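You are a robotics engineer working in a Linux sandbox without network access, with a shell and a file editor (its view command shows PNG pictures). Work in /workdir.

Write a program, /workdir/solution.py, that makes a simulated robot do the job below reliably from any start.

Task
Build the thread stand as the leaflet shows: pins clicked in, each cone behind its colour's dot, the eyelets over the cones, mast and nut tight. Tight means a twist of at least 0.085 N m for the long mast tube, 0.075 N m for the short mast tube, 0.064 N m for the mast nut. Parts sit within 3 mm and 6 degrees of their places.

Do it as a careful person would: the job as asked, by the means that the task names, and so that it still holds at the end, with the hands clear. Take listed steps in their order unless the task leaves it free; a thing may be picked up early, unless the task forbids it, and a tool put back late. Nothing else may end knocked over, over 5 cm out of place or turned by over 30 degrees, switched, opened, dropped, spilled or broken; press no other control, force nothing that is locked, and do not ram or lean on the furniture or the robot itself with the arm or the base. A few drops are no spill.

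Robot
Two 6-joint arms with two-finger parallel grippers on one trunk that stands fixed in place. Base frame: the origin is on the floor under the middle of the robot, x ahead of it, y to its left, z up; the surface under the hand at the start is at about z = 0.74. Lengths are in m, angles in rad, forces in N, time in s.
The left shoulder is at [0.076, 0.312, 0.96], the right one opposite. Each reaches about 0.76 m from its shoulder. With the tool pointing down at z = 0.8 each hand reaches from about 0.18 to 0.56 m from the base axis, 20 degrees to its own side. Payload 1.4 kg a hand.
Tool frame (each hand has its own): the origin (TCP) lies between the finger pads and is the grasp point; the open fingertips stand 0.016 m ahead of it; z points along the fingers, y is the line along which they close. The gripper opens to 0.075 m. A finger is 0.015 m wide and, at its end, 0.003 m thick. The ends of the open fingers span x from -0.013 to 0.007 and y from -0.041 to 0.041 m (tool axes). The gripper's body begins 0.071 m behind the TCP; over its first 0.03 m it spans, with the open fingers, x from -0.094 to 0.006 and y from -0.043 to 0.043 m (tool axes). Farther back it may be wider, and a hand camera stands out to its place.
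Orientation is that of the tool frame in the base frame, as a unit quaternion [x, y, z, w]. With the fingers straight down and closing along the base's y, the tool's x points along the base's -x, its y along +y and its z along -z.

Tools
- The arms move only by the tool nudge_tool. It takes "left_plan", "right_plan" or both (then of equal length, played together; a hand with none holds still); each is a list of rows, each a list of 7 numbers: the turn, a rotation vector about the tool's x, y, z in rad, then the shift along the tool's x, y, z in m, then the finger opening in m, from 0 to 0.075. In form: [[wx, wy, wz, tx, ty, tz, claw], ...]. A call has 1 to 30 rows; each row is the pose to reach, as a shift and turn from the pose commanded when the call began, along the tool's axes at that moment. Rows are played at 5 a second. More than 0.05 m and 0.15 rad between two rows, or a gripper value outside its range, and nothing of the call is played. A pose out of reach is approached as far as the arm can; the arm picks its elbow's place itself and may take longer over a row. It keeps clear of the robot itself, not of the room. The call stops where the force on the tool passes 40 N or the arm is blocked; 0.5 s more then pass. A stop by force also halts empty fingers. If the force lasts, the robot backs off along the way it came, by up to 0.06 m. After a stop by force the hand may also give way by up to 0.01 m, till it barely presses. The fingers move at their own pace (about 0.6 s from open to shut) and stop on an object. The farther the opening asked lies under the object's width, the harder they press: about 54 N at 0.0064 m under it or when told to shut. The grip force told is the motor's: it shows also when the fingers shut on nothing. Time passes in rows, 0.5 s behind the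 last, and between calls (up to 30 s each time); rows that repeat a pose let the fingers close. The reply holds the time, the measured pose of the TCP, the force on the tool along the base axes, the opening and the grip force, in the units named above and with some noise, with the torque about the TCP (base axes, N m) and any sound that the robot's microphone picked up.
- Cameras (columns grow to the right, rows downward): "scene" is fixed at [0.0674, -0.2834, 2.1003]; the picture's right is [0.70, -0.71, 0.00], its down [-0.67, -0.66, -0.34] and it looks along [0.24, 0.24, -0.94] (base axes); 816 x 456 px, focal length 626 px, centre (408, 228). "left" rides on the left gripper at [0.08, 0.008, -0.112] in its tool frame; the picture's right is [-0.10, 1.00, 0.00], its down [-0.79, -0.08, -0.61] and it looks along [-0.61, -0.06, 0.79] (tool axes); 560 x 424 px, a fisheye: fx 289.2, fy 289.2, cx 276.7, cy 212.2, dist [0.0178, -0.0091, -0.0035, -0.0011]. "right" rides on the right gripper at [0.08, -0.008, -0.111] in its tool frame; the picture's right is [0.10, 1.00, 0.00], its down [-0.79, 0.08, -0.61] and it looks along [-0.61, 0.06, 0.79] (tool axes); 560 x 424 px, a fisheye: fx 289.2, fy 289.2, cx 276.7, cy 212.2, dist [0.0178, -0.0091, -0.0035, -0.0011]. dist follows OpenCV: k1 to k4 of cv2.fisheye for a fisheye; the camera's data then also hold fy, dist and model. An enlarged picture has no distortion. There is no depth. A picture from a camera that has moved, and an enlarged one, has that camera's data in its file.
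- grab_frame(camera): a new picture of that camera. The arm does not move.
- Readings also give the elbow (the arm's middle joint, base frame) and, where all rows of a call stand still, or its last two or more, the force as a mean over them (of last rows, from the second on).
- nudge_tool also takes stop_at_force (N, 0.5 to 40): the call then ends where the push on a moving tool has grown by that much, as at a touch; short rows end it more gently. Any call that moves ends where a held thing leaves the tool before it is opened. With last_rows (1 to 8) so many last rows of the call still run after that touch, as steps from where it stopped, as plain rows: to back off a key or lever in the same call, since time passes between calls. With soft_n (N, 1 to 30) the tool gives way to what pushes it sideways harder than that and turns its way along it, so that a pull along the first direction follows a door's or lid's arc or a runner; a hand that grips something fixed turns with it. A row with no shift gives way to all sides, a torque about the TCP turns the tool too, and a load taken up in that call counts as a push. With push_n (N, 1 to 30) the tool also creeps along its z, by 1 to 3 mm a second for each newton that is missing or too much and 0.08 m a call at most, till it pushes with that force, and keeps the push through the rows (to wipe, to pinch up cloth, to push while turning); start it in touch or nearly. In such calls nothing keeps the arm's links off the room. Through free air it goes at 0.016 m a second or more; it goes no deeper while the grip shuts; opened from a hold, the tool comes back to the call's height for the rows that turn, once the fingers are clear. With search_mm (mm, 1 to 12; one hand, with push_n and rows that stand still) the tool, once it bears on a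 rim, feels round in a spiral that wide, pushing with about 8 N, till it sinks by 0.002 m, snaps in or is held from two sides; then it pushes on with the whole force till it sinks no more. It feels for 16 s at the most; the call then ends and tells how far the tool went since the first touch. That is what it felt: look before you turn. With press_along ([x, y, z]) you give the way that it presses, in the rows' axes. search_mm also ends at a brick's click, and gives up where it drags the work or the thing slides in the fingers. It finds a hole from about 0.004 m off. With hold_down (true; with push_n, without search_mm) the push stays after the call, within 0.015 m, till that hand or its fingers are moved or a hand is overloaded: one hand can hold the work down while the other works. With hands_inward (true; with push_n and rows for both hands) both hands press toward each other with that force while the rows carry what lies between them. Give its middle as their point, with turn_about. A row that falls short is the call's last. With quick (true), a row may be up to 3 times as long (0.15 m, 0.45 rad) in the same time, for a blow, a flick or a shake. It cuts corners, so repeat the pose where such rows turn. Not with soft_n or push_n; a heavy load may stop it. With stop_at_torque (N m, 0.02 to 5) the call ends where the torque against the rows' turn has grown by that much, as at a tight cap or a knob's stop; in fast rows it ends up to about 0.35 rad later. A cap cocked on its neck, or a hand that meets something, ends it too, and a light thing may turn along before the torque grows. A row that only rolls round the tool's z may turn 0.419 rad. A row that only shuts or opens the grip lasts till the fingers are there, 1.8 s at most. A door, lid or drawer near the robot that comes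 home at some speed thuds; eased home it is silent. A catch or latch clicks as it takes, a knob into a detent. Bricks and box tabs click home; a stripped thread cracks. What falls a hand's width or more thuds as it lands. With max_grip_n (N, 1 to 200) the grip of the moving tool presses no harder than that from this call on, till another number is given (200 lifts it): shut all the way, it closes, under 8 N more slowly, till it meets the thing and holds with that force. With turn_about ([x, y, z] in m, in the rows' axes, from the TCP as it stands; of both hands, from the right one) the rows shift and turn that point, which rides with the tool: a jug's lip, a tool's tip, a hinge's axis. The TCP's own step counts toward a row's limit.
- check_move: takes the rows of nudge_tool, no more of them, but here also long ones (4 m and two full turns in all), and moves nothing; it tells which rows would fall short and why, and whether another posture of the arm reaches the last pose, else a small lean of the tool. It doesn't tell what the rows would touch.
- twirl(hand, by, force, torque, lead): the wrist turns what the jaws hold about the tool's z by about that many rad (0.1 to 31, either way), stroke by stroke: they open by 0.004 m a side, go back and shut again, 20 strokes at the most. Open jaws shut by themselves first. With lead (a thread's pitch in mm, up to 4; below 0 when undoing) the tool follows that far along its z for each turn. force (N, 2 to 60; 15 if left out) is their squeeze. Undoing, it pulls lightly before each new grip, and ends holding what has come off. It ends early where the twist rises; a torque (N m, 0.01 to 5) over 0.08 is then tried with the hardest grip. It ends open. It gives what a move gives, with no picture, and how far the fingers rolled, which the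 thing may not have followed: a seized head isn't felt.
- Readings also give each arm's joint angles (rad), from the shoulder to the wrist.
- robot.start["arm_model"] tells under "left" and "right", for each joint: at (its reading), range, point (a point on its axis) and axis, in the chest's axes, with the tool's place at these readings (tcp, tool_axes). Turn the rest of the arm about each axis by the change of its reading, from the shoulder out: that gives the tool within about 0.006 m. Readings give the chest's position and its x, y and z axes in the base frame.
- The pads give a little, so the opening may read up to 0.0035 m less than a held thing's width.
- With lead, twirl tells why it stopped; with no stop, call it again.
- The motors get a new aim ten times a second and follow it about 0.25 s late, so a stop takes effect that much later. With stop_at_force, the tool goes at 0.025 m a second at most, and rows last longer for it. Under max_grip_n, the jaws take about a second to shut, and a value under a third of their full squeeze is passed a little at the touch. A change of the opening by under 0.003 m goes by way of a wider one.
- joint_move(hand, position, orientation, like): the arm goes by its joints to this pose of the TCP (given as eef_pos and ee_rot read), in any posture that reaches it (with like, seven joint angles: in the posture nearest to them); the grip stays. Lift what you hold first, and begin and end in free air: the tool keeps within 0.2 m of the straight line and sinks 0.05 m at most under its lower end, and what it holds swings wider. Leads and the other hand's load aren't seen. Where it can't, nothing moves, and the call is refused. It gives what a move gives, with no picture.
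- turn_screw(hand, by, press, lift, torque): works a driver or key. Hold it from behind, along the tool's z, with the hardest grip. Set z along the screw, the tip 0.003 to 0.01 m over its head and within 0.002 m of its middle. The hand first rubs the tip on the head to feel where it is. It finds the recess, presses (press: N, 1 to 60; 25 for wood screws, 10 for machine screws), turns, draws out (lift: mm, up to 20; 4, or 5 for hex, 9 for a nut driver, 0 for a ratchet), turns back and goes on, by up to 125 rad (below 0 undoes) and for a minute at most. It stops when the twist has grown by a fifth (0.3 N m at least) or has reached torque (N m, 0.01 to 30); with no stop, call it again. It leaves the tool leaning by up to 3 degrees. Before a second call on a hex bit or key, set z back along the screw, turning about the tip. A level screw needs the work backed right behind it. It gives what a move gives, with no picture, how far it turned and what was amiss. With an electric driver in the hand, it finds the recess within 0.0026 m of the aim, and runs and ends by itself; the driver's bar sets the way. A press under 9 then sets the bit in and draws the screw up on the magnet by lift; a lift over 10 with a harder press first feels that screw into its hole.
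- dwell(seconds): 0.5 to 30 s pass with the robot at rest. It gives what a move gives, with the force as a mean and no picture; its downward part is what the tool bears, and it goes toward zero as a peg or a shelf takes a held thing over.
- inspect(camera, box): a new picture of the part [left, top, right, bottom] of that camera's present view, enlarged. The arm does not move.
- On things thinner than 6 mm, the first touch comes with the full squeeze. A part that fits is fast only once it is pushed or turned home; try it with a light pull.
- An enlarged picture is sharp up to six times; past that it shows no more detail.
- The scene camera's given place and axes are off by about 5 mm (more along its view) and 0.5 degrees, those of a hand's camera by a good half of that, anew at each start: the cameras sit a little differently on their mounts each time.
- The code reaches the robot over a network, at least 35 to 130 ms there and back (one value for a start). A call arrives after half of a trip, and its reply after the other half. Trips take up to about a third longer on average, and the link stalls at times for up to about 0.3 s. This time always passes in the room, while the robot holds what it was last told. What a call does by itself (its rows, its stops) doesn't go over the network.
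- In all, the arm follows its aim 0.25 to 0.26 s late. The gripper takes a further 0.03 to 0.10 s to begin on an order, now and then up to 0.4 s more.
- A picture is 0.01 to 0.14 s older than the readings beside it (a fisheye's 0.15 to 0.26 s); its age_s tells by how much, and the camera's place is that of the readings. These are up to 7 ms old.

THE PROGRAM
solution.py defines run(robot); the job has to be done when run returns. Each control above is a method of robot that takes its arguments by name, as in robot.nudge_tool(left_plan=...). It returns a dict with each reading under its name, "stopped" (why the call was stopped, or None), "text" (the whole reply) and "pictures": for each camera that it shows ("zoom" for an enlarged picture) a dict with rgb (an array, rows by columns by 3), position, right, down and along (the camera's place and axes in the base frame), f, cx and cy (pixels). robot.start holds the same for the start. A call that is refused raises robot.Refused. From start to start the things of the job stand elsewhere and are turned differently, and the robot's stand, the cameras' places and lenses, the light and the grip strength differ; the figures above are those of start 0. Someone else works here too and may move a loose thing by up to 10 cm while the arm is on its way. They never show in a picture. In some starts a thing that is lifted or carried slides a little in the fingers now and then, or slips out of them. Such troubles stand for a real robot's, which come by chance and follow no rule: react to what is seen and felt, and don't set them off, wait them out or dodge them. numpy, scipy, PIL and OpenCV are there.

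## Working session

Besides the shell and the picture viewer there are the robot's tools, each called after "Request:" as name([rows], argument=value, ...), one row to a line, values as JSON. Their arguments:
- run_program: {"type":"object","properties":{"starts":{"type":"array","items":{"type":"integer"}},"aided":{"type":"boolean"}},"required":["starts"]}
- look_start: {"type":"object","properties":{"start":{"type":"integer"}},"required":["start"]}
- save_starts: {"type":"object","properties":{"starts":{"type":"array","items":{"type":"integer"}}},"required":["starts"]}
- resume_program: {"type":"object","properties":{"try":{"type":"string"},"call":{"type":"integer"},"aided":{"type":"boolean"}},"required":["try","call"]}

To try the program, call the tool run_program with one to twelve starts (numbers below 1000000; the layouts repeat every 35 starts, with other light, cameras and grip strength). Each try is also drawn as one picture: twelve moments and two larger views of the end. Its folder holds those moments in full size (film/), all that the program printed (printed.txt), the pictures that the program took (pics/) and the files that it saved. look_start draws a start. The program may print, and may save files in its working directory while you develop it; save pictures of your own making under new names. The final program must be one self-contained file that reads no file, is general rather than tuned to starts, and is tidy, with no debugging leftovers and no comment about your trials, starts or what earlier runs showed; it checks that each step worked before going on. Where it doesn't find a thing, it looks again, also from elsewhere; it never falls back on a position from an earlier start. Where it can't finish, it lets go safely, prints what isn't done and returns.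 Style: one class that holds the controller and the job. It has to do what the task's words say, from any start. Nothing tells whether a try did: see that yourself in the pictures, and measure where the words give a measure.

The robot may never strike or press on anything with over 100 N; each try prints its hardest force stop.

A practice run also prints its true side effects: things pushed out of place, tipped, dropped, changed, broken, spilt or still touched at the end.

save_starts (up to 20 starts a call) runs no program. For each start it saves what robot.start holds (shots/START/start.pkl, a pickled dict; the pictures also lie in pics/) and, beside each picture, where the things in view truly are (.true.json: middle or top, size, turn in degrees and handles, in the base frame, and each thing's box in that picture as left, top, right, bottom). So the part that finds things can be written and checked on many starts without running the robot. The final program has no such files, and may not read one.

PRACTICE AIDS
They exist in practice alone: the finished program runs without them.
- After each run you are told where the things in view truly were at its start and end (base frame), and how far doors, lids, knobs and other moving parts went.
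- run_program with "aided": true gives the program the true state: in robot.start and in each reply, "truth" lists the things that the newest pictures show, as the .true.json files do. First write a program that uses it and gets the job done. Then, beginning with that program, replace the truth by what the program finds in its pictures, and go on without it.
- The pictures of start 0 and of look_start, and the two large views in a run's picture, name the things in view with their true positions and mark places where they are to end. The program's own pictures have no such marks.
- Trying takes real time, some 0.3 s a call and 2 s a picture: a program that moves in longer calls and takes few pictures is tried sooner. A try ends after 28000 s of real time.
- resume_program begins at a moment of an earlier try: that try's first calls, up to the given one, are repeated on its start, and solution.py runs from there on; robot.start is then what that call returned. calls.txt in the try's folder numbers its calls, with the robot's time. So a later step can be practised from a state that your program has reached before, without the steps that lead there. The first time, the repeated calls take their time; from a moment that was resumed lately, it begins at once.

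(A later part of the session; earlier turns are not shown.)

```bash
cd /workdir && wc -l src/*.py && cat src/o_job.py
```

```text
   217 src/a_geom.py
   111 src/b_marks.py
   295 src/c_shapes.py
   230 src/d_finding.py
    62 src/e_kit.py
   566 src/m_class.py
   112 src/n_plan.py
   402 src/o_job.py
  1995 total

    # ------------------------------------------------------------ taking up and putting down

    def holds(self, side):
        return not self.slipped and self.gap(side) > 0.4 * HANDLING[self.arms[side].held.kind].width

    def sight(self, side, part, frame, more=()):
        """An enlarged picture of a part in a pose, with what may hide it there."""
        return self.zoom(side, [*carry(frame, SHAPES[part.kind].cloud), *more], 25), self.screens(side, [part])

    def pick_up(self, plan):
        """Takes up a part as planned, after a last look at it. True if the hand then holds it."""
        part, side, arm = plan.part, plan.side, self.arms[plan.side]
        handling, shape, frame = HANDLING[part.kind], SHAPES[part.kind], plan.tool @ inverse(plan.grasp)
        self.park(OTHER[side])
        if not self.travel(side, plan.tool @ pose(-STAND_OFF * UP), handling.opening):
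            arm.barred.append(plan.tool)
            return False
        fit = fit_shape(shape, frame, [self.sight(side, part, frame)], slides(0.0025, 0.0025, 0.001) + sways(part, 0.03))
        print('  pick', side, 'at', mm(frame[:3, 3]), 'axis', frame[:3, 2].round(2), 'fit', mm(fit.frame[:3, 3] - frame[:3, 3]), round(fit.share, 2), round(fit.seen))  #DBG
        hold = plan.grasp[2, 3] * UP
        confirmed = part.doubted is not None and np.abs((frame - part.doubted)[:3, 2:] * [1, 30]).max() < 0.18
        if fit.share > 0.3:
            frame = fit.frame if part.kind == 'arm' else shifted(frame, carry(fit.frame, hold) - carry(frame, hold))
        elif fit.seen > 10 and not confirmed:
            part.doubted = frame
            self.find_again(part, frame[:3, 3])
            return False
        part.doubted, tool = None, frame @ plan.grasp
        if self.close_in(side, tool, STAND_OFF):
            self.play(side, [self.aim(side)] * 3, 0.0, max_grip_n=handling.squeeze)
        print('  shut', mm(self.gap(side)), self.reply[side + '_finger_force'], mm(self.tool(side)[:3, 3] - tool[:3, 3]), 'trim', mm(arm.trim), self.tr(part, frame))  #DBG
        if not 0.4 * handling.width < self.gap(side) < handling.width + 0.007:
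            arm.barred.append(plan.tool)
            self.draw_back(side, handling.opening)
            self.find_again(part, frame[:3, 3])
            return False
        part.frame, part.grip, arm.held, self.slipped = frame, inverse(self.tool(side)) @ frame, part, False
        part.grip[1, 3] -= carry(part.grip, hold)[1]
        self.lift(side)
        return True

    def lift(self, side):
        """Lifts the held part until it is clear: straight up, or slanting away where it stands close under the robot's trunk."""
        part = self.arms[side].held
        under = outside(self.trunk(side), carry(part.frame, SHAPES[part.kind].cloud) + LIFT * UP).min() < 0.012
        tools = shifted(self.aim(side), np.outer([0.003, 0.01, 0.02, *np.arange(LIFT, 0.12, 0.015)], [0.6 * under, 0, 1]))
        clear = self.clearance(side, tools[3:], self.gap(side), self.surroundings(side), part) > 0.006
        self.play(side, tools[:4 + np.argmax(clear & (self.joints_for(side, tools[3:])[1] > 0.02))])

    def draw_back(self, side, opening):
        """Eases off, opens the fingers and draws them back."""
        tool = self.tool(side)
        self.play(side, [tool])
        self.play(side, [tool] * 3 + list(tool @ pose(np.outer([-0.1, -0.3, -0.6, -1, -1], STAND_OFF * UP))), opening)

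    def let_go(self, side):
        part = self.arms[side].held
        part.frame, self.arms[side].held = self.frame_of(part), None
        self.draw_back(side, HANDLING[part.kind].opening)

    def spun_grasps(self, part):
        """The grasps that the present grip on a part amounts to, as the part may be turned any way about its axis."""
        return pose(turn=about(2, np.arange(0, 1 if part.kind == 'arm' else 360, 5) * DEG)) @ inverse(part.grip)

    def set_down(self, side, frames):
        """Puts the held part down in the first of some resting poses that it can be brought to."""
        part = self.arms[side].held
        self.park(OTHER[side])
        for frame in frames:
            tools = frame @ self.spun_grasps(part)
            efforts = self.efforts(side, part, tools[None], LIFT)[0]
            tool = tools[efforts.argmin()]
            if efforts.min() < np.inf and self.travel(side, shifted(tool, LIFT * UP)) and self.holds(side):
                depth = REST_DEPTH * (frame is part.home)
                self.come_down(side, tool @ part.grip, depth, (0.025, 0.016, 0.01, 0.006))
                spot = self.enter(side, tool @ part.grip, depth, PECKS) if depth else tool @ part.grip
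                if spot is not None:
                    for height in (0.003, 0, -0.003):
                        self.feed(side, spot, height, 0)
                    self.let_go(side)
            if self.arms[side].held is None or not self.holds(side):
                return
        raise RuntimeError('there is no place to put down the %s' % part.kind)

    # ------------------------------------------------------------ bringing a part to its seat

    def stacked_at(self, seat):
        """The seated parts on a seat's axis."""
        return [part for part in self.parts if part.seat is not None and np.allclose(part.seat[:2, 3], seat[:2, 3])]

    def guide_of(self, errand):
        """The seated part that another one goes onto; None for a hole."""
        return next((part for part in self.stacked_at(errand.seat) if part.kind == errand.guide), None)

    def find_guide(self, view, errand):
        """Where the top of a part's guide is due, and by how much a view shows it elsewhere (None if it does not show)."""
        guide, due = self.guide_of(errand), carry(self.plate, errand.seat[:3, 3] * [1, 1, 0])
        if guide is None:
            marks = carry(self.plate, MARKS)
            free = ~blocked(self.screens(view.side), view.pose[:3, 3], marks + 0.001 * UP, 0.002).any(axis=1)
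            hits, pixels = measure_marks(view, [k for k in np.argsort(np.linalg.norm(marks - due, axis=1))[:4] if free[k]])
            print('   marks', view.side, list(map(int, hits)), mm(on_level(view, pixels, marks[hits, 2:]) - marks[hits]).tolist() if hits else '')  #DBG
            return due, on_level(view, pixels[0], marks[hits[0], 2]) - marks[hits[0]] if hits else None
        shape, frame = SHAPES[guide.kind], self.frame_of(guide)
        fit = fit_shape(shape, frame, [(view, self.screens(view.side, [guide]))],
                        slides(0.0025, 0.0025, 0.001) + sways(guide, 0.015))
        due = carry(frame, shape.height * UP)
        print('   guide', view.side, guide.kind, mm(carry(fit.frame, shape.height * UP) - due), round(fit.share, 2), round(fit.seen))  #DBG
        return due, carry(fit.frame, shape.height * UP) - due if fit.share > 0.4 else None

    def look_down(self, side, errand):
        """A sight of the held part together with the mouth of its guide, and that mouth's place."""
        part, guide = self.arms[side].held or self.arms[OTHER[side]].held, self.guide_of(errand)
        mouth = carry(self.plate, errand.seat[:3, 3] + errand.depth * UP)
        top = mouth if guide is None else carry(self.frame_of(guide), SHAPES[guide.kind].height * UP)
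        more = [top - 0.03 * UP] if guide else [*(top + circle(4, 0.012)), top - [0.045, 0, 0]]
        return self.sight(side, part, self.frame_of(part), more), top

    def line_up(self, side, errand):
        """Measures with both cameras how the held part stands to its guide, and corrects the grip by it.
        Gives how far off its model this arm finds the guide."""
        part, other = self.arms[side].held, OTHER[side]
        shape, frame, tool = SHAPES[part.kind], self.frame_of(part), self.tool(side)
        sight, top = self.look_down(side, errand)
        sights, (due, offset) = [sight], self.find_guide(sight[0], errand)
        if offset is not None and self.look_at([other], np.array([top, frame[:3, 3]]), [part, *self.stacked_at(errand.seat)], [sight[0].pose[:3, 3]], (15, 25, 35, 50)):
            view, screens = self.look_down(other, errand)[0]
            seen = self.find_guide(view, errand)[1]
            if seen is not None:
                sights.append((redirected(view, due + seen, due + offset), screens))
            self.park(other)
        usual = slides(0.002, 0.002, 0.002) + sways(part, 0.03)
        pivot = np.r_[np.cross(tool[:3, 1], carry(frame, shape.middle) - tool[:3, 3]), tool[:3, 1]]
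        slid = usual + [0.2 * pivot] + [[*0.006 * tool[:3, k], 0, 0, 0] for k in (0, 2)]
        fit, wide = (fit_shape(shape, frame, sights, moves) for moves in (usual, slid))
        print('   held', len(sights), *[(mm(f.frame[:3, 3] - frame[:3, 3]).tolist(), (f.frame[:2, 2] / DEG).round(1).tolist(), round(float(f.share), 2), round(f.seen)) for f in (fit, wide)], self.tr(part, fit.frame))  #DBG
        fit = wide if wide.share > fit.share + 0.1 else fit
        if fit.share > 0.3:
            part.grip = inverse(tool) @ fit.frame
        return np.zeros(3) if offset is None else offset

    def hover(self, side, errand):
        """Brings the held part over its guide. Gives its seat, turned as suits the hand, and how far above it to let go."""
        part = self.arms[side].held
        for _ in range(4):
            grasps = self.spun_grasps(part)
            efforts, early = (row[0] for row in self.seat_efforts(side, part, errand, grasps[None]))
            k, before = efforts.argmin(), part.grip
            seat = self.plate @ errand.seat @ grasps[k] @ part.grip
            print('  hover', round(efforts[k], 2), early[k], 'heading', round(np.degrees(np.arctan2(*(seat @ inverse(before))[[0, 1], 1] * [-1, 1]))))  #DBG
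            if efforts[k] == np.inf or not self.travel(side, shifted(seat, (errand.depth + HOVER) * UP) @ inverse(part.grip)) or not self.holds(side):
                break
            self.come_down(side, seat, errand.depth, (HOVER, HOVER - 0.002, HOVER - 0.004))
            seat = shifted(seat, self.line_up(side, errand))
            if apart(before, part.grip)[0] < 0.007 and np.linalg.norm(before[:3, 2] - part.grip[:3, 2]) < 4 * DEG:
                return seat, early[k]
        return None, None

    def feed(self, side, seat, height, gains):
        """Brings the held part to a height over a pose, and gives the height that it has got to."""
        arm = self.arms[side]
        self.steer(side, shifted(seat, height * UP) @ inverse(arm.held.grip), np.array(gains))
        print('   feed', mm(height), mm(self.frame_of(arm.held)[:3, 3] - seat[:3, 3]), (self.frame_of(arm.held)[:2, 2] / DEG).round(1), self.reply[side + '_force'], mm(arm.trim))  #DBG
        return (self.frame_of(arm.held) - seat)[2, 3]

    def come_down(self, side, seat, depth, heights):
        """Lowers the held part through free air, ever more nearly over the mouth of its seat."""
        for height in heights:
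            self.feed(side, seat, depth + height, (0.6, 0.6, 0.5))

    def enter(self, side, seat, depth, pecks):
        """Sets the held part down on one spot after another until it sinks into the mouth of its seat.
        Gives the seat as shifted to that spot, or None."""
        arm = self.arms[side]
        for spot in shifted(seat, pecks):
            for height in (0.005, 0.003):
                self.feed(side, spot, depth + height, (0.6, 0.6, 0))
            in_air = arm.trim
            for height in (0.001, -0.001, -0.003, -0.005):
                reached = self.feed(side, spot, depth + height, (0.5, 0.5, 0) if height > -0.002 else 0)
            if not self.holds(side):
                break
            if reached < depth - 0.0022:
                return spot
            print('   PECK')  #DBG
            self.peek(side, arm.held)  #DBG
            arm.trim = in_air
            self.feed(side, spot, depth + 0.008, 0)
        return None

    def bear_down(self, side, tools, force):
        """Takes the tool through poses while the foot of the held part pushes down with a force."""
        arm = self.arms[side]
        angles = [pushing(arm, q, arm.held.grip[:3, 3], force) for q in self.joints_for(side, np.array(tools))[0]]
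        self.play(side, true_frames(arm, np.array(angles), arm.fit)[0])

    def wiggle(self, side, tool, radius):
        """Takes the held part round a circle and twists it to and fro, as far as there is room, to free it where it binds."""
        part, phase = self.arms[side].held, np.arange(12) * np.pi / 5.5
        foot, around = (tool @ part.grip)[:3, 3], self.surroundings(side)
        for twist in np.array([0] if HANDLING[part.kind].thread else [3] if part.kind == 'arm' else [12, 8, 4]) * DEG:
            ends = swung(self.tool(side), foot, np.array([0, -twist, twist]))
            clear = self.clearance(side, ends, self.gap(side), around)
            if clear.min() > min(0.005, clear[0] - 0.001) and self.joints_for(side, ends)[1].min() > 0.01:
                break
        print('   WIGGLE')  #DBG
        self.bear_down(side, [tool, *shifted(swung(tool, foot, twist * np.sin(2 * phase)), radius * about(2, phase)[:, :, 0]), tool], 2)

    def slide_home(self, side, seat, depth, end):
        """Lowers the held part along its guide to a height over its seat. True if it got there."""
        arm, trim = self.arms[side], self.arms[side].trim
        for height in (*np.arange(depth - 0.012, end, -0.008), end - 0.002):
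            for radius in (0.002, 0.003, 0.004, None):
                reached = self.feed(side, seat, height, (0.2, 0.2, 0))
                if reached < max(height + 0.004, end + 0.002):
                    break
                arm.trim = trim
                if radius is None or not self.holds(side):
                    return False
                self.wiggle(side, shifted(seat, (reached - 0.001) * UP) @ inverse(arm.held.grip), radius)
        arm.trim = trim
        return self.holds(side)

    def press_home(self, side, seat, depth):
        """Presses the held pin into its hole, harder and harder. True if it clicked."""
        part, clicks, height, force = self.arms[side].held, self.clicks, depth - 0.005, 2
        while force < 13 and height > -0.006 and self.clicks == clicks:
            self.bear_down(side, [shifted(seat, height * UP) @ inverse(part.grip)] * 2, force)
            reached = (self.frame_of(part) - seat)[2, 3]
            print('   press', mm(height), force, mm(self.frame_of(part)[:3, 3] - seat[:3, 3]), (self.frame_of(part)[:2, 2] / DEG).round(1), self.reply[side + '_force'])  #DBG
            height, force = min(height, reached - 0.001), force + (1 if reached < height else 2.5)
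        self.feed(side, seat, height, 0)
        return self.clicks > clicks

    def lower(self, side, errand, seat, end, pecks):
        """Brings the held part from over its guide down to a height over its seat. True if it got there."""
        self.come_down(side, seat, errand.depth, (0.013, 0.01, 0.007))
        if errand.guide is None:
            due, offset = self.find_guide(self.look_down(side, errand)[0][0], errand)
            print('   second look', None if offset is None else mm(due + offset - seat[:3, 3])[:2])  #DBG
            seat = seat if offset is None else shifted(seat, (due + offset - seat[:3, 3]) * [1, 1, 0])
        seat = self.enter(side, seat, errand.depth, pecks)
        if seat is None:
            return False
        return self.press_home(side, seat, errand.depth) if errand.kind == 'pin' else self.slide_home(side, seat, errand.depth, end)

    def mount(self, side, errand):
        """Puts the held part on its seat and lets go. Where it will not go on, it stays in the hand."""
        part = self.arms[side].held
        thread = HANDLING[part.kind].thread
        for count in (7, 7, 19, 19):
            seat, early = self.hover(side, errand)
            if seat is None:
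                return
            if self.lower(side, errand, seat, thread.run if thread else early, PECKS[:count]):
                if thread:
                    self.play(side, swung(self.aim(side), seat[:3, 3], -np.arange(1, 7) * 0.13), stop_at_torque=0.2)
                self.let_go(side)
                part.seat = errand.seat
                return
            if not self.holds(side):
                return
            rise = (seat - self.frame_of(part))[2, 3] + errand.depth + HOVER
            self.play(side, shifted(self.tool(side), np.outer(np.linspace(0, rise, 6), UP)))

    def seen_at(self, side, part, frame):
        """Looks whether a part is in a pose, if need be from more sides. Gives where it is; None if it is not about there."""
        shape, sights, best = SHAPES[part.kind], [], Record(share=0.3, frame=None)
        moves = slides(0.002, 0.002, 0.003) + sways(part, 0.02)
        for attempt in range(3):
            if attempt:
                side = self.look_at(SIDES, carry(frame, shape.middle[None]), self.stacked_at(part.seat), [view.pose[:3, 3] for view, _ in sights], (15, 25, 35, 50))
            if side:
                sights.append(self.sight(side, part, frame))
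                fit = fit_views(shape, frame, sights, moves)
                best = fit if fit.share > min(best.share, 0.4) else best
                print('  seen', side, mm(fit.frame[:3, 3] - frame[:3, 3]), (spin_of(fit.frame[:3, :3] @ frame[:3, :3].T) / DEG).round(1), round(fit.share, 2), round(fit.seen), self.tr(part, frame))  #DBG
            if best.share > 0.38 and not self.amiss(part, best.frame, frame):
                break
        return best.frame

    def amiss(self, part, frame, due):
        """Whether a part that is seen in a pose has not gone all the way down, or is turned from where it belongs."""
        turn = abs(spin_of(frame[:3, :3] @ due[:3, :3].T)[2]) if part.kind == 'arm' else 0
        return frame[2, 3] - due[2, 3] > (0.0035 if HANDLING[part.kind].thread else 0.006) or turn > 2 * DEG

    # ------------------------------------------------------------ tightening

    def tighten(self, part):
        """Turns a threaded part, stroke by stroke, until two strokes in a row end at the twist."""
        handling, plan = HANDLING[part.kind], self.plan_strokes(part)
        thread, side, seat, sights = handling.thread, plan.side, self.frame_of(part), []
        loose = shifted(seat, thread.run * UP)
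        self.park(OTHER[side])
        for grasp in plan.grasps[[-1, 0]]:
            if not self.travel(side, pose(seat[:3, 3]) @ grasp @ pose(-0.035 * UP), handling.opening):
                raise RuntimeError('the %s cannot be reached for turning' % part.kind)
            self.play(side, [self.aim(side)] * 2)
            sights.append(self.sight(side, part, loose))
        fit = fit_shape(SHAPES[part.kind], loose, sights, slides(0.0025, 0.0025, 0.001) + sways(part, 0.015))
        axis = carry(fit.frame if fit.share > 0.35 else seat, handling.hold[0] * UP)[:2]
        tools = shifted(pose([*axis, seat[2, 3]]) @ plan.grasps, np.outer(np.linspace(0.0005, -0.0005, len(plan.grasps)), UP))
        print('  tighten', side, len(tools), mm(fit.frame[:3, 3] - loose[:3, 3]), round(fit.share, 2), self.tr(part, seat))  #DBG
        turns, stops, steady = 0.0, 0, self.close_in(side, tools[0], 0.035)
        while steady and stops < (2 if turns > 0.6 * thread.turns else 4):
            self.play(side, [tools[0]] * 2, 0.0, max_grip_n=thread.squeezes[stops > 0 or int(turns > thread.turns + 0.5)])
            steady = turns < 1.6 * thread.turns + 1 and abs(self.gap(side) - handling.width) < 0.005
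            if steady:
                self.play(side, tools[1:], stop_at_torque=thread.twists[stops > 0])
                stops = stops + 1 if 'torque' in str(self.reply['stopped']) else 0
                reached = apart(tools, np.broadcast_to(self.aim(side), tools.shape))[1].argmin()
                turns += apart(tools[0], tools[reached])[1] / (2 * np.pi)
                print('   stroke', reached, round(turns, 2), stops, mm(self.gap(side)), self.reply[side + '_wrist_torque'][2], self.reply[side + '_force'], mm(self.tool(side)[:3, 3] - tools[reached][:3, 3]), mm(self.arms[side].trim))  #DBG
                self.play(side, [self.aim(side)] * 2 + list(tools[reached::-1]), handling.opening)
                self.make_up(side, tools[0], 0.4)
        self.draw_back(side, handling.opening)
        if not steady or turns > 0.8 * thread.turns:
            return steady
        frame = self.seen_at(side, part, seat)
        return frame is not None and not self.amiss(part, frame, seat)

    def locate_plate(self):
        """Measures anew where the plate stands, since turning the mast may shift it a little."""
        eyes = []
        for _ in range(3):
            side = self.look_at(SIDES, MARKS[:4], (), eyes, (45, 55, 65))
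            if side:
                view = self.take(side)
                eyes.append(view.pose[:3, 3])
                hits, pixels = match_marks(view)
                hits, pixels = (hits, pixels) if hits else measure_marks(view, range(4))
                if len(hits) >= 3:
                    seen, due = on_level(view, pixels, 0), MARKS[hits]
                    turn = about(2, np.angle(np.vdot(*((points - points.mean(axis=0))[:, :2] @ [1, 1j] for points in (due, seen)))))
                    self.plate = pose(seen.mean(axis=0) - turn @ due.mean(axis=0), turn)
                    print('  plate', side, len(hits), mm(self.plate[:3, 3]), np.degrees(spin_of(turn)[2]).round(2))  #DBG
                    return

    # ------------------------------------------------------------ the job

    def fit_part(self, errand):
        """Does one step of the leaflet, and sees to it that it worked."""
        thread = HANDLING[errand.kind].thread
        for _ in range(16):
            self.keep_watch()
            plan = self.plan([part for part in self.parts if (part.kind, part.colour) == (errand.kind, errand.colour) and part.seat is None], errand)
            part, side, arm = plan.part, plan.side, self.arms[plan.side]
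            print(errand.name, 't', self.reply['t'], 'call', self.calls, side, 'lean', round(np.degrees(np.arccos(-plan.grasp[2, 2]))), round(plan.effort, 1), [mm(f[:3, 3]) for f in plan.stages[:1]], 'ROUGH' * plan.rough)  #DBG
            if not self.pick_up(plan):
                continue
            if self.holds(side) and not plan.stages:
                self.mount(side, errand)
            if arm.held and self.holds(side):
                self.set_down(side, itertools.chain(plan.stages, self.resting_places(part)))
            if arm.held or plan.rough:
                place, arm.held = self.frame_of(part)[:3, 3], None
                self.find_again(part, place)
            if part.seat is None:
                continue
            if part.kind == 'pin':
                return
            due = shifted(self.frame_of(part), (thread.run if thread else 0) * UP)
            frame = self.seen_at(side, part, due)
            if frame is None:
                self.find_again(part, due[:3, 3])
            elif self.amiss(part, frame, due):
                part.frame, part.seat = frame, None
            elif not thread or self.tighten(part) or self.tighten(part):
                if thread:
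                    self.locate_plate()
                return
            else:
                raise RuntimeError('the %s does not draw tight' % errand.name)
        raise RuntimeError('the %s does not go to its seat' % errand.name)

    def withdraw(self):
        """Puts down whatever is still held, and takes both hands clear."""
        for side, arm in self.arms.items():
            try:
                if arm.held and self.holds(side):
                    self.set_down(side, self.resting_places(arm.held))
                self.park(side)
            except (RuntimeError, self.robot.Refused) as trouble:
                print('While withdrawing: %s.' % trouble)

    def build(self):
        left_to_do = list(ERRANDS)
        try:
            self.take_stock()
            self.stocked()  #DBG
            while left_to_do:
                self.fit_part(left_to_do[0])
                left_to_do.pop(0)
                self.checkpoint('e%d' % (len(ERRANDS) - len(left_to_do)))  #DBG
        except (RuntimeError, self.robot.Refused) as trouble:
            print('Stopped: %s. Not done: %s.' % (trouble, ', '.join(errand.name for errand in left_to_do)))
        self.withdraw()


def run(robot):
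    ThreadStandBuilder(robot).build()
```

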